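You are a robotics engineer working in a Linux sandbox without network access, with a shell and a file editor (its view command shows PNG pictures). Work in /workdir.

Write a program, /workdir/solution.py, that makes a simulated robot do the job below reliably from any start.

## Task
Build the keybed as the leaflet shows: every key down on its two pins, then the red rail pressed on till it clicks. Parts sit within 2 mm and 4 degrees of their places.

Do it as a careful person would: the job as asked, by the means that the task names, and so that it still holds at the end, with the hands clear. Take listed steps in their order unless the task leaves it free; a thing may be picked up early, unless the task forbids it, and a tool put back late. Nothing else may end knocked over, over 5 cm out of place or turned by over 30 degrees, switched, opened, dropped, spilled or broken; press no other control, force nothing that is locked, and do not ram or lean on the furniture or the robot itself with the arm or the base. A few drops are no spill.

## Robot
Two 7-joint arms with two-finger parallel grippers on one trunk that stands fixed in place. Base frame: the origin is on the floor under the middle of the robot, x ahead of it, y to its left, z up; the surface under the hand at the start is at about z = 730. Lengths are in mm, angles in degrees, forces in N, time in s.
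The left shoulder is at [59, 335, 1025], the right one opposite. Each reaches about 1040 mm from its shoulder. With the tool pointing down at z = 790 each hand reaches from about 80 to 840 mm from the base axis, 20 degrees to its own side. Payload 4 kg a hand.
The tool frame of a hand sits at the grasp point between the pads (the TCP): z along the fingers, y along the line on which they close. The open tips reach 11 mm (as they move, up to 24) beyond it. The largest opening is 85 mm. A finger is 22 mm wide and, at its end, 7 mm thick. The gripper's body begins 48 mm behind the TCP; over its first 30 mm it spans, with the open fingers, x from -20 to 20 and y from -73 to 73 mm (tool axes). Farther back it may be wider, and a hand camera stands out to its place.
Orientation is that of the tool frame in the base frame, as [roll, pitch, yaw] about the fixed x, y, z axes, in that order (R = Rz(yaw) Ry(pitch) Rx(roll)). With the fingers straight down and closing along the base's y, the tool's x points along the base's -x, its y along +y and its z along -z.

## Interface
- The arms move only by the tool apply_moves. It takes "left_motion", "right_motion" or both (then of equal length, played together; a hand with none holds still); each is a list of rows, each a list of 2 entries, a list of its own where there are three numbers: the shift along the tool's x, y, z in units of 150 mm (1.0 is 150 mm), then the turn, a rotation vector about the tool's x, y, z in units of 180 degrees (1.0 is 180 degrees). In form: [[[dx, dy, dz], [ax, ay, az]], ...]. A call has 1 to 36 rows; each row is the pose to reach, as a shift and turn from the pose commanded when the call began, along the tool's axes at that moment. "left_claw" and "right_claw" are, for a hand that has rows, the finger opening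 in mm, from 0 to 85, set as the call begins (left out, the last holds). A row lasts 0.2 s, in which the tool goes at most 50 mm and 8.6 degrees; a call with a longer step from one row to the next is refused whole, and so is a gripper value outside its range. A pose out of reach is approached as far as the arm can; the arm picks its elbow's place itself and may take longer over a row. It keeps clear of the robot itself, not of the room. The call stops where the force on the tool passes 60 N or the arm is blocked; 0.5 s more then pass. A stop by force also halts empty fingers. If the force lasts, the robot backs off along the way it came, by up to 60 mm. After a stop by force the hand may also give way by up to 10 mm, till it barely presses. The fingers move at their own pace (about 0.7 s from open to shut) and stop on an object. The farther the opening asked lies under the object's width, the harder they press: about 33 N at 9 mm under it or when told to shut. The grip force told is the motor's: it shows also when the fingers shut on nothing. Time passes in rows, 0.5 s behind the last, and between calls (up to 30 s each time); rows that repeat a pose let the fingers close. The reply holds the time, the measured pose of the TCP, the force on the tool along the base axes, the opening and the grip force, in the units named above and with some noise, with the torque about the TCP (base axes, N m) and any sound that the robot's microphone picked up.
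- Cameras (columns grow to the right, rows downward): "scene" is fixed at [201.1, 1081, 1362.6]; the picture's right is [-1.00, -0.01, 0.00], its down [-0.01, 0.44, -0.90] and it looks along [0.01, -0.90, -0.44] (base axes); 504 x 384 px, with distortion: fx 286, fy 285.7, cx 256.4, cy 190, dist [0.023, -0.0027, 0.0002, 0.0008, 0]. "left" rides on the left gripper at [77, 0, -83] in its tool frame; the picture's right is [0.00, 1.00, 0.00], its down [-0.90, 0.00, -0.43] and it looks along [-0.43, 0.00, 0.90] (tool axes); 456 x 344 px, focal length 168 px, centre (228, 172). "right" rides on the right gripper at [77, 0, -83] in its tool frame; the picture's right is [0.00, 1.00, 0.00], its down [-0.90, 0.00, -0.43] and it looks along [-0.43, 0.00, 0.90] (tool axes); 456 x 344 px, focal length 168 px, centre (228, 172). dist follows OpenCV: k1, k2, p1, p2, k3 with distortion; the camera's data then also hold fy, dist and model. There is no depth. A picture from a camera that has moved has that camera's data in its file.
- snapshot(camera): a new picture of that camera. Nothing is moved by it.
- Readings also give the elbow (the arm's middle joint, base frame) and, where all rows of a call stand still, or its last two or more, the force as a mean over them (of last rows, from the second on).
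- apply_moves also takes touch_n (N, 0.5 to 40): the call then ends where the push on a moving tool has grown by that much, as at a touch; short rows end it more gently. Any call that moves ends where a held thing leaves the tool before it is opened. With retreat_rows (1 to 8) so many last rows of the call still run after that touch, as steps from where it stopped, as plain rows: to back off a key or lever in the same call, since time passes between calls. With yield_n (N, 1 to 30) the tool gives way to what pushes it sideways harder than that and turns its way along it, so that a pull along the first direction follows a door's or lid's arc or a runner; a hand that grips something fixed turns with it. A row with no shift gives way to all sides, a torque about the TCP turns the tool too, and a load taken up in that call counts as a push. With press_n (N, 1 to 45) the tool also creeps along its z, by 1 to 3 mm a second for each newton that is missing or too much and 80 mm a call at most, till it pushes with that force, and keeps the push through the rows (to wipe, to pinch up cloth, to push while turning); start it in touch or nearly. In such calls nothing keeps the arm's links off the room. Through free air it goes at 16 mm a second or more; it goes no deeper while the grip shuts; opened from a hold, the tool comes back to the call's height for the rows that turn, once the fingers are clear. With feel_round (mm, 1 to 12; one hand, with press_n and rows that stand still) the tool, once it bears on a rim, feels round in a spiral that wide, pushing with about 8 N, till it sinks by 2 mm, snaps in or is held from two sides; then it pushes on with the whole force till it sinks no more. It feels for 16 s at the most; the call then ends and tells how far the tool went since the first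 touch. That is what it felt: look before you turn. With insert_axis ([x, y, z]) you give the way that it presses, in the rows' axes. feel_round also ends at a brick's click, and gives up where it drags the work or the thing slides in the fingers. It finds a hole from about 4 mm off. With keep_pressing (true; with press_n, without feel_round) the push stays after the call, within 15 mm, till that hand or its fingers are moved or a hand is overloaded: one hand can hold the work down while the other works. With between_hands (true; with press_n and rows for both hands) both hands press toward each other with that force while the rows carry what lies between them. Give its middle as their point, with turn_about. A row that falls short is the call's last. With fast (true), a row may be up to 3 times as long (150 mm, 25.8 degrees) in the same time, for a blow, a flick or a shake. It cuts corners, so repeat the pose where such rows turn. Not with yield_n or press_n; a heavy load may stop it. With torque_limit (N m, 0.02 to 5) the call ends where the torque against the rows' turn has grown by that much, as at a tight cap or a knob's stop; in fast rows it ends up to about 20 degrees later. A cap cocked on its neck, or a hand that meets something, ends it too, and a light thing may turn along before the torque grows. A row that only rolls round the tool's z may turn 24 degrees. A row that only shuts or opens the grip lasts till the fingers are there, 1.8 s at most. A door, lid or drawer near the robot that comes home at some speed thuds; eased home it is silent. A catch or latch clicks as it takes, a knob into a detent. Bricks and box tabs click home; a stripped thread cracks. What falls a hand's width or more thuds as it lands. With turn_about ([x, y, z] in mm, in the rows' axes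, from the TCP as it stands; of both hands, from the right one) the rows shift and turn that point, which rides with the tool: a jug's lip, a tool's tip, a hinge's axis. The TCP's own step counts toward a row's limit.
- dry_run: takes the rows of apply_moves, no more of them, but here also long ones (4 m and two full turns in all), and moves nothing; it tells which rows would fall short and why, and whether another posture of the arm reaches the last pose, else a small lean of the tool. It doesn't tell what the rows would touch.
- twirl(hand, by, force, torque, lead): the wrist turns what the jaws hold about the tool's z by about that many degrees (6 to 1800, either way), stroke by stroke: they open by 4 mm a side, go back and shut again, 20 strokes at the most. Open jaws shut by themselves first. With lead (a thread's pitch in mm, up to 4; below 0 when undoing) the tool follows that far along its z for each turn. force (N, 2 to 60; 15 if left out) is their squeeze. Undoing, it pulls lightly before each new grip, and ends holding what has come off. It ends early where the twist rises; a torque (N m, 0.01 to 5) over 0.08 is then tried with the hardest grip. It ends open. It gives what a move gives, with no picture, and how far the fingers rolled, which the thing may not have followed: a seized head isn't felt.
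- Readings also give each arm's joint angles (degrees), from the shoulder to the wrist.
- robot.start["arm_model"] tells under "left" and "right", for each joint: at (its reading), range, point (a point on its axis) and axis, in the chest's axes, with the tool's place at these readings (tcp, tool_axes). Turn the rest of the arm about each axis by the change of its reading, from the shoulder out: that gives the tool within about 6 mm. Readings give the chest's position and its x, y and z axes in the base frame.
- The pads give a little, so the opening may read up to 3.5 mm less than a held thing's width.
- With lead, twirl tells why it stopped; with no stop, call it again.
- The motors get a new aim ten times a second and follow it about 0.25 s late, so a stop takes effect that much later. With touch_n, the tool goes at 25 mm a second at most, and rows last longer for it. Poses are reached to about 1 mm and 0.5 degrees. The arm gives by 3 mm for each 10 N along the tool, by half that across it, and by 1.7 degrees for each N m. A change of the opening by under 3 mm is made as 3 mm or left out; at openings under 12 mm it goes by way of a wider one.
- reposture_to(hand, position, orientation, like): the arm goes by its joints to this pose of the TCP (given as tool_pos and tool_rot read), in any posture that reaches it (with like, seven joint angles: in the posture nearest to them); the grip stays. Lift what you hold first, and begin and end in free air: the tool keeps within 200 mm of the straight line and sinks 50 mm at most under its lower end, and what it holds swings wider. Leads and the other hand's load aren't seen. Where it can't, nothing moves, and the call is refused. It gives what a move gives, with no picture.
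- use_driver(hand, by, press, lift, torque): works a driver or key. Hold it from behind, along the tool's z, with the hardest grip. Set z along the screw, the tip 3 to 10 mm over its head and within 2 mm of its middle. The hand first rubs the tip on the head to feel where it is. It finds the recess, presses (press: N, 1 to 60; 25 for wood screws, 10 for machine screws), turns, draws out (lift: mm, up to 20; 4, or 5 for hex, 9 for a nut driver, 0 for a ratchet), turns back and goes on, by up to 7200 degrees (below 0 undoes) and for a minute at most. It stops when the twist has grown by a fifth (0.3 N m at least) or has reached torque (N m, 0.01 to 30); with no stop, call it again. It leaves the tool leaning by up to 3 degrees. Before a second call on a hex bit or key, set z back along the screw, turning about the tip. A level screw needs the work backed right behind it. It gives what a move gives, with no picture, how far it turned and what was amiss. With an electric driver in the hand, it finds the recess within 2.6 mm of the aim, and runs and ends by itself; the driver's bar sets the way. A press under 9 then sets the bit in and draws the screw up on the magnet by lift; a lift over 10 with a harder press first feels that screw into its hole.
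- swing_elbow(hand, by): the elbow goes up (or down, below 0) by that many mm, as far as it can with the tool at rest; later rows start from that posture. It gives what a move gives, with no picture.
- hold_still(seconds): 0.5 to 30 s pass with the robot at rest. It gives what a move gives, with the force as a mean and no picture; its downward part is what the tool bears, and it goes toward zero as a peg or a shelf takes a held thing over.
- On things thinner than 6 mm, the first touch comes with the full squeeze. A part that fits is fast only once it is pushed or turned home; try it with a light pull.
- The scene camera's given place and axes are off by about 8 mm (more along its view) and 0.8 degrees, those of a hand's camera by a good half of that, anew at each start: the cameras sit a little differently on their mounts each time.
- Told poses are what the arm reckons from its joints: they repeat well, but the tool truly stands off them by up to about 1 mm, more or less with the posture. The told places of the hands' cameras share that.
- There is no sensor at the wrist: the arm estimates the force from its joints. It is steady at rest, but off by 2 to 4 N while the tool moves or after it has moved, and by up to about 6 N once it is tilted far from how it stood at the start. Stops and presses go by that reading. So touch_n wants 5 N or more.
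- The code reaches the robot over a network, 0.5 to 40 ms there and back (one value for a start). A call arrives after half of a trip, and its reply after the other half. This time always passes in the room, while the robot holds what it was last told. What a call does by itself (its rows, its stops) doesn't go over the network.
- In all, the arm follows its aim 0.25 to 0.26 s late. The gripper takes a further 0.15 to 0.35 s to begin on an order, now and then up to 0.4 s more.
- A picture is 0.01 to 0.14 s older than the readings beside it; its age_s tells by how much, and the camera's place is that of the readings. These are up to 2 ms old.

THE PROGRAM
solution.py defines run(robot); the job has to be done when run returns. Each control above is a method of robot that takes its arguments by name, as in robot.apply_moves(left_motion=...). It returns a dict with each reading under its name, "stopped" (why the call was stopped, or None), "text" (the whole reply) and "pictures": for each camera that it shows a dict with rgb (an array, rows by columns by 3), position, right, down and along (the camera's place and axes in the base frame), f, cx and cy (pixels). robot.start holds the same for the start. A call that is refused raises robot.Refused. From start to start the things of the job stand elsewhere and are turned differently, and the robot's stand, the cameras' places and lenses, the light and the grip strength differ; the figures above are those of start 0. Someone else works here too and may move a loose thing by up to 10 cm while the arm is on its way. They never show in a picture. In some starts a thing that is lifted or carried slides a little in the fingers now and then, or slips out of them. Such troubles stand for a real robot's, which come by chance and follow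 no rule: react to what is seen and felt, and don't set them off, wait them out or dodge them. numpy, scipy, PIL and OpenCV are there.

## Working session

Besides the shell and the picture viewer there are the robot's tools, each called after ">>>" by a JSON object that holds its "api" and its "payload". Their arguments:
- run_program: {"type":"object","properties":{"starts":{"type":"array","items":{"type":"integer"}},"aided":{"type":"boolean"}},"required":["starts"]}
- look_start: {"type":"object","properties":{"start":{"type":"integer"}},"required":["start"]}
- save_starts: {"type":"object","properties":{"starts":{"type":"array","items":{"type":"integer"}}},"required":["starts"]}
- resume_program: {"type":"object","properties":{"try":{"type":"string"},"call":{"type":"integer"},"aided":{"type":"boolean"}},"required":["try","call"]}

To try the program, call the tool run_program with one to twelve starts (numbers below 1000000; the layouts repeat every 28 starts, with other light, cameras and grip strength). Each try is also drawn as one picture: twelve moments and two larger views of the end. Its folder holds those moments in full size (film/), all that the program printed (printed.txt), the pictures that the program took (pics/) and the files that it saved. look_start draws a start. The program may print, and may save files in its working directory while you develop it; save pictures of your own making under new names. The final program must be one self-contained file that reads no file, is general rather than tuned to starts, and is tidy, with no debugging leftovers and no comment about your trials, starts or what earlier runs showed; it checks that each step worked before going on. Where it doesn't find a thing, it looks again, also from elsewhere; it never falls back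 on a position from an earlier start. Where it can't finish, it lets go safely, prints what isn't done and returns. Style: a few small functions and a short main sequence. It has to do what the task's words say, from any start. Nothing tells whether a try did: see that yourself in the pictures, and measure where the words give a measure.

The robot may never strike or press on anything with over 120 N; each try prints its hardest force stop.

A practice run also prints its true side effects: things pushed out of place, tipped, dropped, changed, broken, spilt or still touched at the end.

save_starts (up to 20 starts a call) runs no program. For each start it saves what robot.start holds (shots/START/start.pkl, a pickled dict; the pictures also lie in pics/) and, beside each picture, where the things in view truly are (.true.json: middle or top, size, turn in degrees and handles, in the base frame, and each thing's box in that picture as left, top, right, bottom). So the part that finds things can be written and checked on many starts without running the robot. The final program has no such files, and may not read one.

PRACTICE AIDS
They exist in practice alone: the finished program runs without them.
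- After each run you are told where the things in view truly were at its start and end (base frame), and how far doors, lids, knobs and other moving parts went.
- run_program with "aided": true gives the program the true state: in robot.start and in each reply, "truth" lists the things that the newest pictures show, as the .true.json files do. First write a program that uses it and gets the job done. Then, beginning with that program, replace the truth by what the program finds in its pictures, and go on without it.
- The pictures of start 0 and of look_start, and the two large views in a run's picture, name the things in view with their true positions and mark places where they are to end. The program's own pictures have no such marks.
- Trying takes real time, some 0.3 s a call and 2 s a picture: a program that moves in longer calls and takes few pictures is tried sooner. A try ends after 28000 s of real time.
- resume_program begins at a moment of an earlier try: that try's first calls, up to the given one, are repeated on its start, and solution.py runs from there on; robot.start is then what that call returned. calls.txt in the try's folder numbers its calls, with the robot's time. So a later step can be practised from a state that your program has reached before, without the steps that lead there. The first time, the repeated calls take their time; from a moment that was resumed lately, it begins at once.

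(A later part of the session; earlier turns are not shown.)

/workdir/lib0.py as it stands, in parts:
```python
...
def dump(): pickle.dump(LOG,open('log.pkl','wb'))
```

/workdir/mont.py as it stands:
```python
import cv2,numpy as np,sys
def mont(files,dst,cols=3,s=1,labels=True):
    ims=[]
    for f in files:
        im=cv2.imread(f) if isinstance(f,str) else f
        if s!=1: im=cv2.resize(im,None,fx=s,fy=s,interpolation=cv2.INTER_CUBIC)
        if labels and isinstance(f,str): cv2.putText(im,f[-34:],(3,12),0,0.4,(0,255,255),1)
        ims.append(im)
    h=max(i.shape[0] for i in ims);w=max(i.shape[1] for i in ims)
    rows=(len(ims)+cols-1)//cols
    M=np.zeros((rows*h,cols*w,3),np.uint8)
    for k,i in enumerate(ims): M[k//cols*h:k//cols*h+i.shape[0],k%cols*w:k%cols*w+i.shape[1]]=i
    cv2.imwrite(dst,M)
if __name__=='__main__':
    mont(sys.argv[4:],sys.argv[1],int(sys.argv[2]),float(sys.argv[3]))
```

```bash
cd /workdir && cat $(ls -d runs/* | tail -1)/printed.txt | cut -c1-200
```

```text
still 0.5 err [-0.5 -0.4  0.8] [-0.   0.1 -0. ] [5.1, 58.3, -46.8, 61.8, 40.1, 74.6, 133.2] [ 1.7  0.3 -0.8]
still 0.5 err [-0.5 -0.4  0.8] [-0.   0.1 -0. ] [5.1, 58.3, -46.8, 61.8, 40.1, 74.6, 133.2] [ 1.7  0.3 -0.8]
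still 2 err [-0.5 -0.4  0.8] [-0.   0.1 -0. ] [5.1, 58.3, -46.8, 61.8, 40.1, 74.6, 133.2] [ 1.7  0.3 -0.8]
[0, 0, 0] 0 1 0 {} err [-0.2 -0.5 -0.2] [-0.   0.1 -0. ] [5.1, 58.4, -46.7, 61.8, 40.1, 74.4, 133.2] [ 1.1 -0.8 -0.5]
[0, 0, 0] 0 1 0 {} err [-0.2 -0.5 -0.3] [-0.   0.1 -0. ] [5.1, 58.4, -46.7, 61.8, 40.1, 74.4, 133.2] [ 1.1 -0.8 -0.5]
[0, 0, 0] 0 1 0 {} err [-0.2 -0.5 -0.2] [-0.   0.1 -0. ] [5.1, 58.4, -46.7, 61.8, 40.1, 74.4, 133.2] [ 1.2 -0.8 -0.5]
[0, 0.25, 0] 0 1 0 {} err [-0.2   0.45  0.  ] [-0.   0.1 -0. ] [5.2, 58.4, -46.7, 61.7, 40.1, 74.5, 133.1] [1.3 0.8 0.3]
[0, 0.25, 0] 0 1 0 {} err [-0.2  0.1 -0.4] [-0.   0.1 -0. ] [5.2, 58.5, -46.7, 61.7, 40.1, 74.5, 133.1] [1.3 0.7 0.3]
[0, 0.25, 0] 0 1 0 {} err [-0.2  -0.15 -0.3 ] [-0.   0.1 -0. ] [5.2, 58.4, -46.7, 61.7, 40.1, 74.5, 133.1] [1.3 0.6 0.3]
[0, 0.25, 0] 0 1 0 {} err [-0.2 -0.4 -0.3] [-0.   0.1 -0. ] [5.2, 58.4, -46.7, 61.7, 40.1, 74.5, 133.1] [1.3 0.7 0.3]
[0, 0.25, 0] 0 1 0 {} err [-0.2  -0.65 -0.3 ] [-0.   0.1 -0. ] [5.2, 58.4, -46.7, 61.7, 40.1, 74.5, 133.1] [1.3 0.7 0.3]
[0, 0.25, 0] 0 1 0 {} err [0.3 0.  0.3] [-0.   0.1 -0. ] [5.3, 58.5, -46.7, 61.5, 40.1, 74.5, 133.1] [1.8 1.8 0.1]
[0, -0.25, 0] 0 1 0 {} err [-0.1  -0.55  0.1 ] [-0.   0.1 -0. ] [5.2, 58.4, -46.7, 61.7, 40.1, 74.5, 133.1] [-0.6  1.5 -0.8]
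[0, -0.25, 0] 0 1 0 {} err [-0.1 -0.2  0.2] [-0.   0.1 -0. ] [5.2, 58.4, -46.7, 61.7, 40.1, 74.5, 133.1] [-0.7  1.5 -0.8]
[0, -0.25, 0] 0 1 0 {} err [-0.1   0.05  0.2 ] [-0.   0.1 -0. ] [5.2, 58.4, -46.7, 61.6, 40.1, 74.5, 133.1] [-0.7  1.5 -0.8]
[0, -0.25, 0] 0 1 0 {} err [-0.1  0.3  0.1] [-0.   0.1 -0. ] [5.2, 58.4, -46.7, 61.7, 40.1, 74.5, 133.1] [-0.7  1.5 -0.8]
[0, -0.25, 0] 0 1 0 {} err [-0.1   0.55  0.2 ] [-0.   0.1 -0. ] [5.2, 58.4, -46.7, 61.6, 40.1, 74.5, 133.1] [-0.7  1.5 -0.8]
[0, -0.25, 0] 0 1 0 {} err [-0.3 -0.2 -0.2] [-0.   0.1 -0. ] [5.1, 58.4, -46.7, 61.8, 40.1, 74.5, 133.2] [ 0.3  1.6 -0.9]
[0.25, 0, 0] 0 1 0 {} err [-0.55  0.    0.  ] [-0.   0.1 -0. ] [5.1, 58.4, -46.7, 61.8, 40.1, 74.5, 133.2] [ 0.3  1.6 -0.9]
[0.25, 0, 0] 0 1 0 {} err [-0.8  0.  -0.1] [-0.   0.1 -0. ] [5.1, 58.4, -46.7, 61.8, 40.1, 74.5, 133.2] [ 0.3  1.6 -0.9]
[0.25, 0, 0] 0 1 0 {} err [-0.05 -0.2  -0.3 ] [-0.   0.1 -0. ] [5.1, 58.5, -46.7, 61.5, 40.1, 74.6, 133.3] [ 0.   1.4 -1.2]
[0.25, 0, 0] 0 1 0 {} err [-0.3 -0.3 -0.3] [-0.   0.1 -0. ] [5.1, 58.5, -46.7, 61.6, 40.1, 74.6, 133.3] [ 0.1  1.4 -1.1]
[-0.25, 0, 0] 0 1 0 {} err [-0.05 -0.3  -0.2 ] [-0.   0.1 -0. ] [5.1, 58.5, -46.7, 61.6, 40.1, 74.6, 133.3] [ 0.   1.4 -1.1]
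[-0.25, 0, 0] 0 1 0 {} err [ 0.2 -0.3 -0.2] [-0.   0.1 -0. ] [5.1, 58.5, -46.7, 61.6, 40.1, 74.6, 133.3] [ 0.1  1.5 -1.2]
[-0.25, 0, 0] 0 1 0 {} err [ 0.45 -0.3  -0.2 ] [-0.   0.1 -0. ] [5.1, 58.5, -46.7, 61.6, 40.1, 74.6, 133.3] [ 0.   1.4 -1.1]
[-0.25, 0, 0] 0 1 0 {} err [-0.5 -0.1  0.1] [-0.   0.1 -0. ] [5.1, 58.4, -46.7, 61.8, 40.1, 74.5, 133.2] [ 1.4  1.9 -1.5]
[0, 0, 0] 0.15 1 0 {} err [-0.4 -0.1  0.1] [-0.15  0.1  -0.  ] [5.1, 58.4, -46.7, 61.8, 40.1, 74.5, 133.2] [ 1.4  1.9 -1.6]
[0, 0, 0] 0.15 1 0 {} err [-0.4 -0.1  0.1] [-0.3  0.1 -0. ] [5.1, 58.4, -46.7, 61.8, 40.1, 74.5, 133.2] [ 1.3  1.9 -1.5]
[0, 0, 0] 0.15 1 0 {} err [-0.4 -0.2  0.1] [0.05 0.1  0.  ] [5.1, 58.4, -46.8, 61.8, 40.1, 74.5, 133.6] [0.6 1.  0.5]
[0, 0, 0] 0.15 1 0 {} err [-0.4 -0.1  0. ] [-0.1  0.1  0. ] [5.1, 58.4, -46.8, 61.8, 40.1, 74.5, 133.6] [0.6 0.9 0.4]
[0, 0, 0] -0.15 1 0 {} err [-0.4 -0.1  0.1] [0.05 0.1  0.  ] [5.1, 58.4, -46.8, 61.8, 40.1, 74.5, 133.6] [0.6 0.9 0.4]
[0, 0, 0] -0.15 1 0 {} err [-0.4 -0.1  0.1] [0.2 0.1 0. ] [5.1, 58.4, -46.8, 61.8, 40.1, 74.5, 133.6] [0.6 1.  0.4]
[0, 0, 0] -0.15 1 0 {} err [-0.5  0.   0. ] [-0.15  0.1   0.  ] [5.1, 58.4, -46.7, 61.8, 40.0, 74.5, 133.2] [1.4 0.4 0.6]
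[0, 0, 0] -0.15 1 0 {} err [-0.4 -0.1  0.2] [-0.   0.1  0. ] [5.1, 58.4, -46.7, 61.8, 40.1, 74.5, 133.2] [1.5 0.4 0.5]
[0, 0, -3] 0 1 0 {} err [-0.4 -0.2 -0.3] [-0.   0.1  0. ] [5.1, 58.6, -46.6, 62.0, 40.2, 74.1, 133.1] [0.8 1.1 0.9]
[0, 0, -3] 0 1 0 {} err [-0.5 -0.3 -0.5] [-0.   0.1  0. ] [5.1, 58.8, -46.5, 62.3, 40.3, 73.7, 133.0] [ 1.5  0.5 -0.5]
[0, 0, -3] 0 1 0 {} err [-0.4 -0.3 -0.7] [-0. -0.  0.] [5.1, 59.0, -46.4, 62.4, 40.4, 73.4, 132.9] [ 0.7 -0.2 -0.7]
[0, 0, -3] 0 1 0 {} err [-0.2 -0.1 -0.3] [-0.   0.1  0. ] [5.1, 59.1, -46.3, 62.6, 40.5, 73.1, 132.8] [-0.1  0.9  0.2]
[0, 0, -3] 0 1 0 {} err [-0.4 -0.2 -0.4] [-0. -0.  0.] [5.1, 59.4, -46.2, 62.8, 40.6, 72.7, 132.7] [ 1.   0.8 -0.2]
[0, 0, -3] 0 1 0 {} err [-0.2 -0.3 -0.7] [-0.   0.1  0. ] [5.1, 59.6, -46.1, 62.9, 40.7, 72.4, 132.6] [-0.1  0.7  0.9]
[0, 0, -3] 0 1 0 {} err [ 0.3  0.2 -0.6] [-0.   0.1  0. ] [5.2, 59.8, -45.9, 63.1, 40.8, 72.0, 132.5] [1.6 0.  0.5]
[0, 0, -3] 0 1 0 {} err [-0.1  0.1  0.2] [-0.   0.1  0. ] [5.2, 59.9, -45.9, 63.2, 40.8, 71.8, 132.5] [ 0.7 -0.5  2.3]
still 1 err [-0.1  0.1  0.4] [-0.   0.1  0. ] [5.1, 59.9, -45.9, 63.2, 40.8, 71.8, 132.5] [ 0.6 -0.6  2.3]
[0, 0, 24] 0 2 0 {} err [-0.6  0.1  0.5] [-0.   0.1  0.1] [5.2, 58.2, -46.5, 61.8, 39.8, 74.4, 133.3] [ 1.3 -0.2 -1.3]
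[0, 0, -8] 0 4 0 {'touch_n': 6} err [-0.5 -0.3  0. ] [-0.   0.1  0. ] [5.2, 58.8, -46.2, 62.4, 40.1, 73.4, 133.0] [-0.1  0.6 -0.5]
[0, 0, -8] 0 4 0 {'touch_n': 6} err [-0.4 -0.3  0.1] [-0.   0.1  0. ] [5.2, 59.3, -45.9, 62.9, 40.4, 72.6, 132.8] [ 1.1  1.1 -0.2]
[0, 0, -8] 0 4 0 {'touch_n': 6} err [ 0.2 -0.2 -0.5] [-0.   0.1  0. ] [5.2, 59.9, -45.6, 63.2, 40.7, 71.6, 132.6] [ 1.4  0.9 -0.3]
[0, 0, 24] 0 2 0 {} err [-0.2  0.2  0.8] [-0.   0.1  0.1] [5.3, 58.2, -46.2, 61.8, 39.6, 74.3, 133.4] [0.  1.5 0.6]
[0, 0, -8] 0 4 4 {} err [0.2 0.5 0.2] [-0.   0.1  0. ] [5.3, 58.8, -45.9, 62.1, 39.9, 73.5, 133.2] [1.1 0.7 0. ]
[0, 0, -8] 0 4 4 {} err [ 0.1  0.1 -0.5] [-0.   0.1  0. ] [5.3, 59.3, -45.7, 62.8, 40.2, 72.4, 132.9] [ 0.1 -0.5  1.5]
[0, 0, -8] 0 4 4 {} err [-0.1  0.2 -0.2] [-0.   0.1  0. ] [5.3, 59.8, -45.4, 63.2, 40.4, 71.6, 132.6] [ 0.5 -0.1  0.9]
[0, 0, 24] 0 2 0 {} err [-0.4 -0.1 -0.2] [-0.   0.1  0. ] [4.8, 58.6, -47.5, 61.8, 40.8, 74.7, 132.8] [ 1.6  0.4 -1. ]
[0, 0, -24] 0 12 0 {} err [-0.1  0.4 -0.1] [-0.   0.1  0. ] [4.9, 60.2, -46.7, 63.2, 41.6, 72.0, 132.1] [ 0.6  0.  -0.1]
still 1 err [-0.1  0.4  0.2] [-0.   0.1  0. ] [4.9, 60.2, -46.7, 63.2, 41.6, 72.0, 132.1] [ 0.6 -0.1 -0.1]
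```

```bash
cd /workdir && cat > rect.py <<'E'
import pickle,cv2,numpy as np
from mont import mont
def rect(p,c,yaw,z,w,h,res,grid=10):
    a=np.radians(yaw);u=np.array([np.cos(a),np.sin(a),0]);v=np.array([-u[1],u[0],0])
    Y,X=np.meshgrid(np.arange(h/2,-h/2,-res),np.arange(-w/2,w/2,res),indexing='ij')
    D=np.array([c[0],c[1],z])+X[...,None]*u+Y[...,None]*v-p['position']
    W=D@p['along'];U=p['cx']+p['f']*(D@p['right'])/W-.5;V=p['cy']+p['f']*(D@p['down'])/W-.5
    im=cv2.remap(p['rgb'][...,::-1],U.astype('f4'),V.astype('f4'),cv2.INTER_CUBIC)
    for x in np.arange(-(w//2//grid)*grid,w/2,grid):
        i=int((x+w/2)/res);cv2.line(im,(i,0),(i,8),(0,255,255));cv2.putText(im,str(int(x)),(i-10,20),0,.35,(0,255,255))
    for y in np.arange(-(h//2//grid)*grid,h/2,grid):
        i=int((h/2-y)/res);cv2.line(im,(0,i),(8,i),(0,255,255));cv2.putText(im,str(int(y)),(10,i+4),0,.35,(0,255,255))
    return im
E
python3 -c "
from rect import *
L=pickle.load(open('runs/006_start25/log.pkl','rb'))
for i,l in enumerate(L): 
    p=l['pic'];print(i,l['name'],l['side'],l['a'].round(),(l['R'].T@(p['position']-l['p'])).round(1),(l['R'].T@p['along']).round(4),(l['R'].T@p['right']).round(4),p['age_s']) if l['name']=='frame' else 0
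mont([l['pic']['rgb'][...,::-1] for l in L if l['name']=='frame'][:12],'v/a.png',4)
mont([rect(L[0]['pic'],[623,-81],-89,739,260,190,.2)],'v/b.png',1)
"
```

```text
0 frame right [-0.  0. -0.] [ 77.7   0.4 -81.9] [-4.290e-01  2.000e-04  9.033e-01] [-1.2e-03  1.0e+00 -8.0e-04] 0.119
1 frame right [  0. -22.   0.] [ 77.4   0.4 -81.9] [-4.289e-01  4.000e-04  9.034e-01] [-0.0015  1.     -0.0012] 0.089
2 frame right [-0. 25. -0.] [ 78.1   0.1 -82.6] [-0.4297  0.      0.9029] [-1.e-03  1.e+00 -5.e-04] 0.097
3 frame right [-45.  -0.  -0.] [ 78.1  -0.3 -81.8] [-4.298e-01 -4.000e-04  9.029e-01] [-1.8e-03  1.0e+00 -4.0e-04] 0.098
4 frame right [-45. -25.   0.] [ 77.3  -0.5 -81.6] [-0.4297 -0.      0.903 ] [-1.3e-03  1.0e+00 -6.0e-04] 0.101
5 frame right [-45.  25.  -0.] [ 78.1  -0.9 -82.9] [-0.4291 -0.      0.9033] [-4.0000e-04  1.0001e+00 -0.0000e+00] 0.101
6 frame right [-90.  -0.   0.] [ 77.   -0.8 -82.3] [-4.294e-01 -9.000e-04  9.031e-01] [-8.e-04  1.e+00  7.e-04] 0.102
7 frame right [-90. -25.  -0.] [ 76.8  -0.9 -81.9] [-0.4296 -0.0017  0.903 ] [-2.3e-03  1.0e+00  7.0e-04] 0.105
8 frame right [-90.  25.   0.] [ 77.7  -0.9 -82.3] [-0.4297 -0.0029  0.9029] [-0.0016  1.      0.0025] 0.095
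9 frame right [-135.   -0.    0.] [ 76.4  -0.6 -82.3] [-0.4306 -0.0018  0.9026] [-4.0e-04  1.0e+00  1.8e-03] 0.096
10 frame right [-135.  -25.   -0.] [ 76.   -1.2 -82.3] [-0.4298 -0.0017  0.903 ] [-0.0016  1.      0.001 ] 0.099
11 frame right [-180.   -0.    0.] [ 75.9  -0.4 -81.7] [-0.4317 -0.002   0.9021] [-0.0018  1.      0.0014] 0.099
12 frame right [-180.  -25.    0.] [ 75.8  -0.5 -82.8] [-4.313e-01 -8.000e-04  9.023e-01] [-1.3e-03  1.0e+00  2.0e-04] 0.102
31 frame left [-0.  0. -0.] [ 77.1   0.1 -83.6] [-4.288e-01  7.000e-04  9.034e-01] [-7.0e-04  1.0e+00 -1.1e-03] 0.098
32 frame left [ -0. -25.  -0.] [ 77.4  -0.2 -83.5] [-0.4287  0.001   0.9035] [-0.001   1.     -0.0017] 0.111
33 frame left [ 0. 25.  0.] [ 77.   -0.3 -83.8] [-4.289e-01 -5.000e-04  9.035e-01] [-1.9e-03  1.0e+00 -3.0e-04] 0.112
34 frame left [45. -0. -0.] [ 76.8   0.4 -83.4] [-4.308e-01  5.000e-04  9.025e-01] [-9.e-04  1.e+00 -1.e-03] 0.112
35 frame left [ 45. -25.  -0.] [ 77.1   0.2 -83.4] [-0.4306  0.0013  0.9025] [-1.0e-04  1.0e+00 -1.4e-03] 0.115
36 frame left [45. 25.  0.] [ 76.5   0.4 -83.8] [-4.294e-01 -5.000e-04  9.030e-01] [-2.3e-03  1.0e+00 -4.0e-04] 0.119
37 frame left [90. -0.  0.] [ 76.6   0.4 -83.7] [-0.4313 -0.      0.9022] [-1.9e-03  1.0e+00 -9.0e-04] 0.109
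38 frame left [ 90. -25.  -0.] [ 77.3   0.3 -83.5] [-4.310e-01  2.000e-04  9.024e-01] [-9.e-04  1.e+00 -6.e-04] 0.102
39 frame left [90.  8. -0.] [ 76.7   0.5 -83.5] [-0.4306 -0.      0.9025] [-1.9e-03  1.0e+00 -7.0e-04] 0.11
40 frame left [135.   0.   0.] [ 76.9   0.4 -83.7] [-4.315e-01 -6.000e-04  9.020e-01] [-9.e-04  1.e+00  1.e-04] 0.116
41 frame left [135. -25.  -0.] [ 76.9   0.  -83.8] [-4.314e-01  3.000e-04  9.022e-01] [-8.e-04  1.e+00 -7.e-04] 0.119
42 frame left [180.  -0.   0.] [ 76.3  -0.1 -83.6] [-0.4304 -0.0019  0.9026] [-0.0013  1.      0.0016] 0.12
43 frame left [180. -25.   0.] [ 77.   -0.  -83.7] [-4.306e-01 -8.000e-04  9.026e-01] [-2.1e-03  1.0e+00 -1.0e-04] 0.089
```

View /workdir/v/a.png

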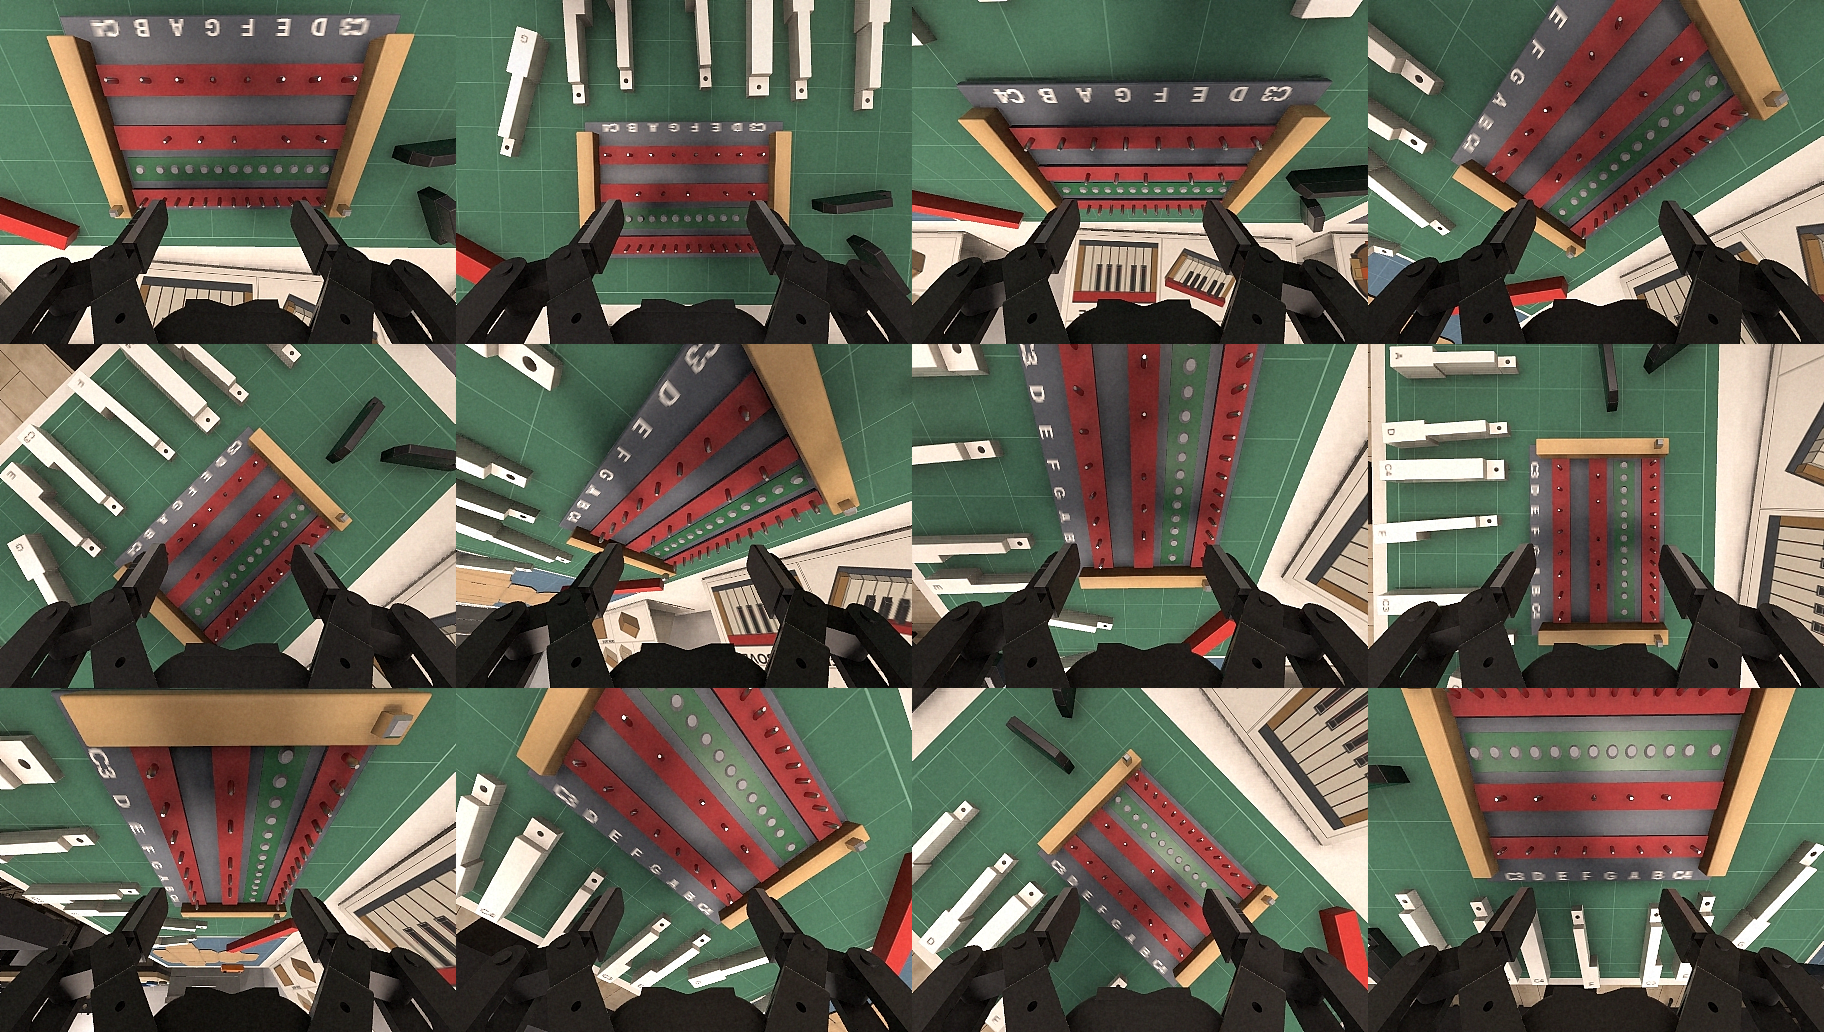

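View /workdir/v/b.png

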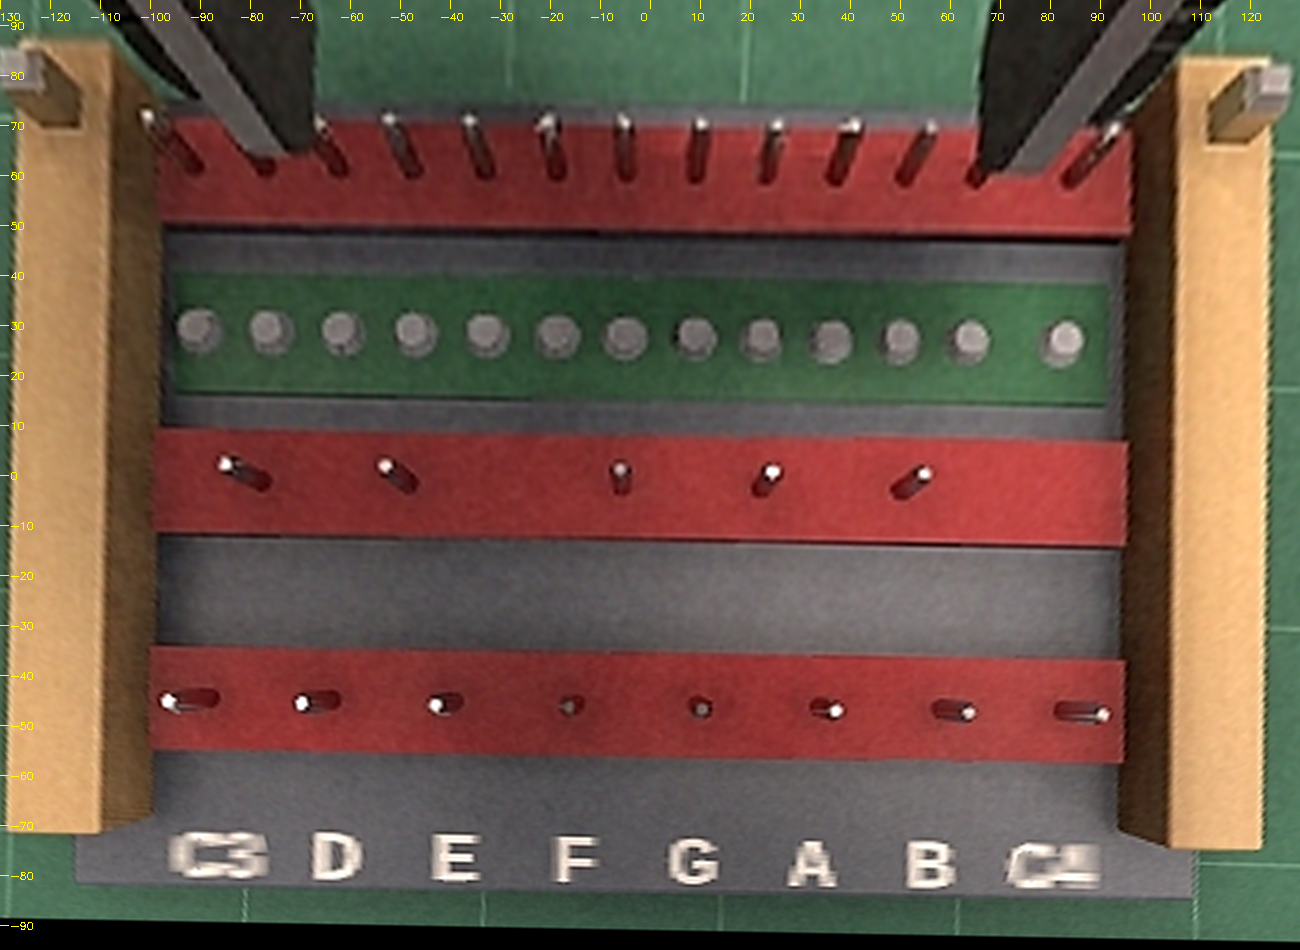

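```bash
cd /workdir && cat > geo.py <<'E'
import numpy as np,cv2,pickle,itertools
from scipy.spatial.transform import Rotation as Rot
from scipy.optimize import least_squares
from mont import mont
def pose(p=(0,0,0),w=(0,0,0)):
    T=np.eye(4);T[:3,:3]=Rot.from_rotvec(w,degrees=True).as_matrix();T[:3,3]=p;return T
def ap(T,P): return P@T[:3,:3].T+T[:3,3]
inv=np.linalg.inv
def camT(p):
    T=np.eye(4);T[:3,:3]=Rot.from_matrix(np.array([p['right'],p['down'],p['along']]).T).as_matrix();T[:3,3]=p['position'];return T
def toolT(l):
    T=np.eye(4);T[:3,:3]=l['R'];T[:3,3]=l['p'];return T
MOUNT=np.eye(4);MOUNT[:3,:3]=np.array([[0,1,0],[-.90283,0,-.43],[-.43,0,.90283]]).T;MOUNT[:3,3]=[77,0,-83]
def proj(P,f=168.4): return P[:,:2]/P[:,2:]*f+[227.5,171.5]
def inside(B,P): return ((P[:,None]>B[None,:,:,0])&(P[:,None]<B[None,:,:,1])).all(2)
def edges(B,sp=2.5,margin=1.0):
    B=np.array(B,float).reshape(-1,3,2);out=[]
    for i,b in enumerate(B):
        for ax in range(3):
            o=[a for a in range(3) if a!=ax];Ln=b[ax,1]-b[ax,0]
            if Ln<3.5: continue
            n=max(1,int((Ln-2*margin)/sp));t=(margin+(np.arange(n)+.5)/n*(Ln-2*margin))/Ln
            for s in itertools.product((0,1),repeat=2):
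                fr=np.zeros((n,3));fr[:,ax]=t;fr[:,o]=s;P=b[:,0]+fr*(b[:,1]-b[:,0])
                cnt=0
                for q in itertools.product((-.05,.05),repeat=2):
                    d=np.zeros(3);d[o]=q;cnt=cnt+inside(B,P+d).any(1)
                for k in np.nonzero(cnt==1)[0]: out.append([i,ax,*fr[k]])
    return np.array(out)
def points(B,E):
    B=np.array(B,float).reshape(-1,3,2);b=B[E[:,0].astype(int)]
    return b[:,:,0]+E[:,2:]*(b[:,:,1]-b[:,:,0]),np.eye(3)[E[:,1].astype(int)]
def hidden(B,P,c):
    B=np.array(B,float).reshape(-1,3,2)+[.03,-.03];d=c-P;d[abs(d)<1e-9]=1e-9
    t=(B[None]-P[:,None,:,None])/d[:,None,:,None]
    lo=t.min(3).max(2);hi=t.max(3).min(2)
    return ((hi>lo)&(hi>0)&(lo<1)).any(1)
def grip_boxes(op):
    h=op/2;tip=tipz(op);out=[]
    for s in (-1,1):
        for b in ([-13,13,h-1,h+12,tip-42,tip+3],[-22,22,h+1,max(h+35,60),-90,tip-32],[-22,22,h+20,80,-100,-35]):
            out.append([b[0],b[1],*sorted((s*b[2],s*b[3])),b[4],b[5]])
    return out+[[-38,38,-50,50,-150,-68]]
def tipz(op): return 24-13*(op/85)**2.5
def measure(img,uv,n,r):
    s=np.arange(-r-1.5,r+1.51,.5);t=np.c_[n[:,1],-n[:,0]]
    G=uv[:,None,None]+n[:,None,None]*s[None,:,None,None]+t[:,None,None]*np.array([-1.5,-.5,.5,1.5])[None,None,:,None]
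    G=G.reshape(len(uv),-1,2).astype('f4')
    pr=cv2.remap(img,G[...,0],G[...,1],cv2.INTER_CUBIC).reshape(len(uv),len(s),4,3).mean(2)
    g=np.linalg.norm(pr[:,2:]-pr[:,:-2],axis=2);s=s[1:-1]
    pk=(g[:,1:-1]>=g[:,2:])&(g[:,1:-1]>=g[:,:-2])
    k=(g[:,1:-1]*pk*np.exp(-.5*(s[1:-1]/r*1.3)**2)).argmax(1)+1;i=np.arange(len(k))
    a,b,c=g[i,k-1],g[i,k],g[i,k+1]
    return s[k]+.25*(a-c)/np.minimum(a-2*b+c,-1e-6),b*pk[i,k-1]
def observe(img,P,Tn,Tco,vis,r,sep=2.5,f=168.4):
    Pc=ap(Tco,P);vis=vis&(Pc[:,2]>15);uv=proj(Pc,f);vis&=(uv>4).all(1)&(uv<[451,339]).all(1)
    idx=np.nonzero(vis)[0]
    if len(idx)<3: return idx[:0],np.zeros((0,2)),np.zeros((0,2)),np.zeros(0)
    uv=uv[idx];t=proj(ap(Tco,P[idx]+Tn[idx]*.1),f)-uv;t/=np.linalg.norm(t,axis=1)[:,None]+1e-12;n=np.c_[-t[:,1],t[:,0]]
    D=uv[None]-uv[:,None];dn=abs((D*n[:,None]).sum(2));dt=abs((D*t[:,None]).sum(2))
    crowd=((dn>.25)&(dn<sep)&(dt<3)).any(1)
    off,g=measure(img,uv,n,r);ok=~crowd&(g>4)
    return idx[ok],(uv+n*off[:,None])[ok],n[ok],(g/(g+15))[ok]
def draw(img,uvs,s=3,box=None):
    im=cv2.resize(np.clip(img,0,255).astype(np.uint8)[...,::-1],None,fx=s,fy=s,interpolation=cv2.INTER_CUBIC)
    for uv,c in uvs:
        for u,v in uv:
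            if abs(u)<1e4 and abs(v)<1e4: cv2.circle(im,(int(((u+.5)*s-.5)*16),int(((v+.5)*s-.5)*16)),10,c,-1,cv2.LINE_AA,4)
    return im if box is None else im[box[1]*s:box[3]*s,box[0]*s:box[2]*s]
E
cat > fitframe.py <<'E'
from geo import *
import sys
from scipy.sparse import lil_matrix
L=[l for l in pickle.load(open('runs/006_start25/log.pkl','rb')) if l['name']=='frame']
par=dict(zb=6,zc=26,xi=96,xo=112,yf=-79,yb=79,cf=-65,cb=77,zf=10,f1=-52,f2=-32,f3=-9,f4=11,f5=52,f6=73,g1=18,g2=42,zg=7.5,xg=94,px=104,py=66,pw=3,pz=32)
def boxes(p):
    g=type('',(),p)
    return [[-112,112,g.yf,g.yb,0,g.zb],[-g.xo,-g.xi,g.cf,g.cb,g.zb,g.zc],[g.xi,g.xo,g.cf,g.cb,g.zb,g.zc],[-g.xi,g.xi,g.f1,g.f2,g.zb,g.zf],[-g.xi,g.xi,g.f3,g.f4,g.zb,g.zf],[-g.xi,g.xi,g.f5,g.f6,g.zb,g.zf],[-g.xg,g.xg,g.g1,g.g2,g.zb,g.zg],
    [g.px-g.pw,g.px+g.pw,g.py-g.pw,g.py+g.pw,g.zc,g.pz],[-g.px-g.pw,-g.px+g.pw,g.py-g.pw,g.py+g.pw,g.zc,g.pz]]
keys=list(par);N=len(L);nk=len(keys)
E=edges(boxes(par),4)
imgs=[cv2.GaussianBlur(l['pic']['rgb'].astype('f4'),(0,0),.5) for l in L]
x0=np.r_[list(par.values()),np.zeros(12),np.zeros(4),0,np.zeros(6*N)];x=x0.copy()
mode=sys.argv[1]
base=[camT(l['pic']) if mode=='cam' else toolT(l)@MOUNT for l in L]
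def unpack(x):
    B=boxes(dict(zip(keys,x[:nk])));he={'right':pose(x[nk:nk+3],x[nk+3:nk+6]),'left':pose(x[nk+6:nk+9],x[nk+9:nk+12])}
    F=pose(np.array([623,-81,730])+x[nk+12:nk+15],[0,0,-89+x[nk+15]]);v=x[nk+17:].reshape(N,6)
    return B,[base[i]@he[l['side']]@pose(v[i,:3],v[i,3:]) for i,l in enumerate(L)],F,168.4+x[nk+16]
for it,r in enumerate((7,6,5,4,3,3,2,1.5,1.5,1.5)):
    B,C,F,f=unpack(x);P,Tn=points(B,E);obs=[]
    for l,img,c in zip(L,imgs,C):
        Tco=inv(c)@F;Tto=MOUNT@Tco
        vis=~hidden(B,P,inv(Tco)[:3,3])&~hidden(grip_boxes(l['open']),ap(Tto,P),MOUNT[:3,3])
        obs.append(observe(img,P,Tn,Tco,vis,r,sep=2.2 if r<=2 else 0,f=f))
    sg=np.r_[np.full(nk,.1 if it<2 else 3),[5]*3+[.6]*3,[5]*3+[.6]*3,[3,3,3,1],.01 if len(sys.argv)<3 else 3,np.tile([.6,.6,.6,.15,.15,.15],N)*(1 if it>2 else .1)]
    def res(x):
        B,C,F,f=unpack(x);P,_=points(B,E)
        return np.concatenate([((proj(ap(inv(c)@F,P[o[0]]),f)-o[1])*o[2]).sum(1) for c,o in zip(C,obs)])
    w0=np.concatenate([o[3] for o in obs]);r0=res(x);J=np.array([(res(x+1e-3*e)-r0)/1e-3 for e in np.eye(len(x))]).T
    d=np.zeros(len(x))
    for k in range(8):
        w=w0**2/(1+((r0+J@d)/(r/5))**2)**1.5/.3**2
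        d=-np.linalg.solve(J.T@(J*w[:,None])+np.diag(sg**-2.),J.T@(w*r0)+(x-x0)/sg**2)
    x+=d;print(it,len(r0),np.median(abs(res(x))))
print({k:round(float(v),2) for k,v in zip(keys,x)});print(x[nk:nk+17].round(2));v=x[nk+17:].reshape(N,6);print(v[:13].std(0).round(2),v[13:].std(0).round(2))
B,C,F,f=unpack(x);P,_=points(B,E)
pickle.dump((B,C,F,f,x[nk:nk+12]),open('framefit.pkl','wb'))
mont([draw(imgs[i],[(proj(ap(inv(C[i])@F,P[obs[i][0]]),f),(0,255,255))],2) for i in (0,2,5,8)],'v/a.png',2)
E
time python3 fitframe.py cam;python3 fitframe.py tool f | tail -4;  python3 fitframe.py tool | tail -4
```

```text
0 15089 0.37376686160110983
1 15220 0.23854270438632175
2 14958 0.1927502061943135
3 12647 0.13856062236901098
4 15117 0.13399284681664583
5 12643 0.12078957167382687
6 14128 0.11900363046710138
7 13786 0.11088657406300502
8 13985 0.1106692919781476
9 13985 0.11029608737200308
{'zb': 5.95, 'zc': 20.49, 'xi': 96.21, 'xo': 113.0, 'yf': -77.54, 'yb': 78.25, 'cf': -65.64, 'cb': 77.33, 'zf': 9.6, 'f1': -51.79, 'f2': -31.67, 'f3': -9.31, 'f4': 10.93, 'f5': 51.35, 'f6': 71.55, 'g1': 18.61, 'g2': 43.58, 'zg': 6.24, 'xg': 93.34, 'px': 105.0, 'py': 65.63, 'pw': 2.96, 'pz': 30.15}
[-1.74  2.48  2.33 -0.16  0.34 -0.53  1.53 -0.51 -2.25  0.35 -0.14  0.06
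  0.26  0.28  1.81 -0.15  0.  ]
[0.35 0.42 0.4  0.07 0.07 0.04] [0.25 0.56 0.41 0.04 0.03 0.04]
{'zb': 0.17, 'zc': 17.06, 'xi': 95.13, 'xo': 111.74, 'yf': -77.29, 'yb': 73.08, 'cf': -64.26, 'cb': 77.1, 'zf': 6.54, 'f1': -50.5, 'f2': -30.64, 'f3': -8.57, 'f4': 11.41, 'f5': 51.32, 'f6': 71.27, 'g1': 19.01, 'g2': 43.67, 'zg': 3.16, 'xg': 95.06, 'px': 103.85, 'py': 65.52, 'pw': 2.92, 'pz': 26.65}
[-1.91  2.27  3.93 -0.19  0.29 -0.47  1.33  0.12 -1.89  0.32 -0.15  0.15
  0.11  0.05  5.85 -0.16  0.46]
[0.27 0.25 0.23 0.04 0.06 0.04] [0.17 0.28 0.2  0.03 0.04 0.03]
{'zb': 0.15, 'zc': 17.06, 'xi': 95.12, 'xo': 111.71, 'yf': -77.29, 'yb': 73.1, 'cf': -64.25, 'cb': 77.08, 'zf': 6.49, 'f1': -50.51, 'f2': -30.65, 'f3': -8.57, 'f4': 11.41, 'f5': 51.32, 'f6': 71.28, 'g1': 19.02, 'g2': 43.69, 'zg': 3.07, 'xg': 95.11, 'px': 103.82, 'py': 65.48, 'pw': 2.93, 'pz': 26.64}
[-1.89  2.4   4.25 -0.15  0.28 -0.47  1.3   0.24 -1.54  0.36 -0.14  0.15
  0.12  0.05  5.97 -0.16  0.  ]
[0.25 0.26 0.23 0.05 0.06 0.04] [0.18 0.27 0.18 0.03 0.04 0.04]
real	0m10.512s
user	0m12.294s
sys	0m0.318s
```

View /workdir/v/a.png

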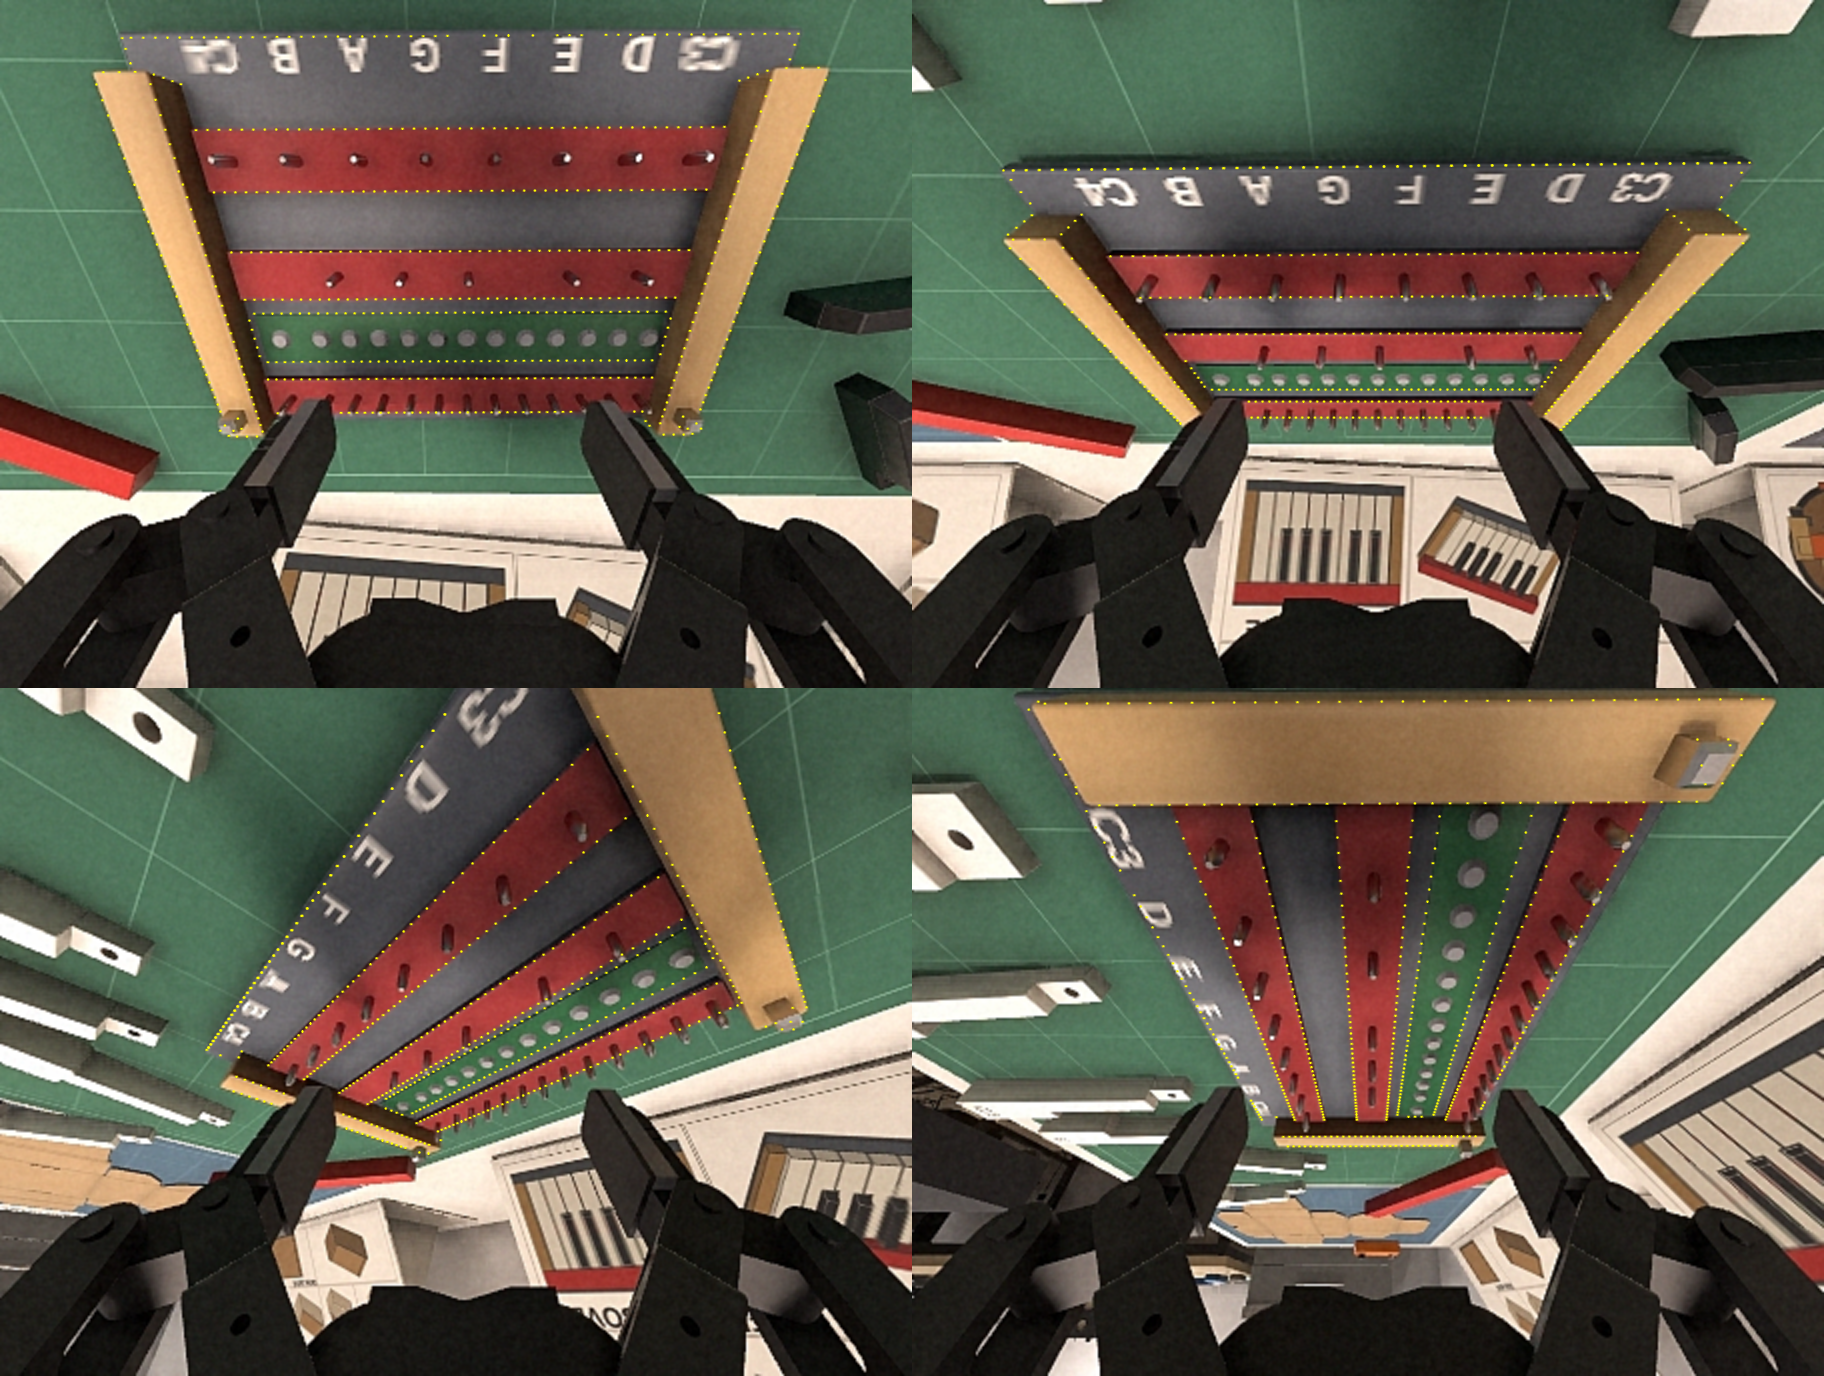

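```bash
cd /workdir && python3 - <<'E'
s=open('fitframe.py').read()
s=s.replace("par=dict(zb=6,zc=26,xi=96,xo=112,yf=-79,yb=79,cf=-65,cb=77,zf=10,f1=-52,f2=-32,f3=-9,f4=11,f5=52,f6=73,g1=18,g2=42,zg=7.5,xg=94,px=104,py=66,pw=3,pz=32)",
"par=dict(zb=8,zc=23,xi=95,xo=112,yf=-79,yb=79,cf=-64.3,cb=77,zf=12.5,f1=-50.5,f2=-30.5,f3=-8.5,f4=11.5,f5=51.3,f6=71.3,g1=19,g2=43.5,zg=9,xg=93,px=103.5,py=65.5,pw=3,pz=33,xb=112)")
s=s.replace("[[-112,112,g.yf","[[-g.xb,g.xb,g.yf").replace("[3,3,3,1]","[3,3,.01,1]").replace("(7,6,5,4,3,3,2,1.5,1.5,1.5)","(7,6,4,3,2,2,1.5,1.5,1.5)")
open('fitframe.py','w').write(s)
E
python3 fitframe.py tool | tail -4
cat > rect2.py <<'E'
from geo import *
def rectT(img,Tco,o,u,v,xr,yr,res,f=168.4):
    Y,X=np.meshgrid(np.arange(yr[1],yr[0],-res),np.arange(xr[0],xr[1],res),indexing='ij')
    P=np.array(o)+X[...,None]*np.array(u)+Y[...,None]*np.array(v)
    Pc=ap(Tco,P.reshape(-1,3));uv=proj(Pc,f).reshape(*X.shape,2).astype('f4');uv[Pc[:,2].reshape(X.shape)<5]=-99
    return cv2.remap(img.astype('f4'),uv[...,0],uv[...,1],cv2.INTER_CUBIC,borderValue=(np.nan,)*3)
def ticks(im,xr,yr,res,g=10):
    im=np.nan_to_num(im).clip(0,255).astype(np.uint8)[...,::-1].copy()
    for x in np.arange(np.ceil(xr[0]/g)*g,xr[1],g):
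        i=int((x-xr[0])/res);cv2.line(im,(i,0),(i,8),(0,255,255));cv2.putText(im,str(int(x)),(i-10,20),0,.35,(0,255,255))
    for y in np.arange(np.ceil(yr[0]/g)*g,yr[1],g):
        i=int((yr[1]-y)/res);cv2.line(im,(0,i),(8,i),(0,255,255));cv2.putText(im,str(int(y)),(10,i+4),0,.35,(0,255,255))
    return im
E
python3 - <<'E'
from rect2 import *
L=[l for l in pickle.load(open('runs/006_start25/log.pkl','rb')) if l['name']=='frame']
B,C,F,f,he=pickle.load(open('framefit.pkl','rb'))
xr,yr=(-120,120),(-85,85);out=[]
for z in (B[3][5],B[3][5]+10.5):
    st=np.array([rectT(l['pic']['rgb'],inv(c)@F,[0,0,z],[1,0,0],[0,1,0],xr,yr,.2) for l,c in zip(L,C)])
    out.append(ticks(np.nanmedian(st,0)*1.4,xr,yr,.2))
mont(out,'v/b.png',1)
E
```

```text
{'zb': 6.07, 'zc': 22.67, 'xi': 95.31, 'xo': 111.93, 'yf': -77.38, 'yb': 79.07, 'cf': -64.49, 'cb': 77.11, 'zf': 12.16, 'f1': -50.71, 'f2': -30.83, 'f3': -8.72, 'f4': 11.29, 'f5': 51.25, 'f6': 71.24, 'g1': 18.89, 'g2': 43.58, 'zg': 8.81, 'xg': 92.25, 'px': 104.0, 'py': 65.28, 'pw': 3.04, 'pz': 32.06, 'xb': 112.12}
[-1.9   2.35  4.27 -0.13  0.29 -0.46  1.34  0.15 -1.52  0.36 -0.14  0.16
  0.28  0.05  0.   -0.17 -0.  ]
[0.27 0.31 0.24 0.05 0.04 0.04] [0.17 0.28 0.23 0.03 0.03 0.04]
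```

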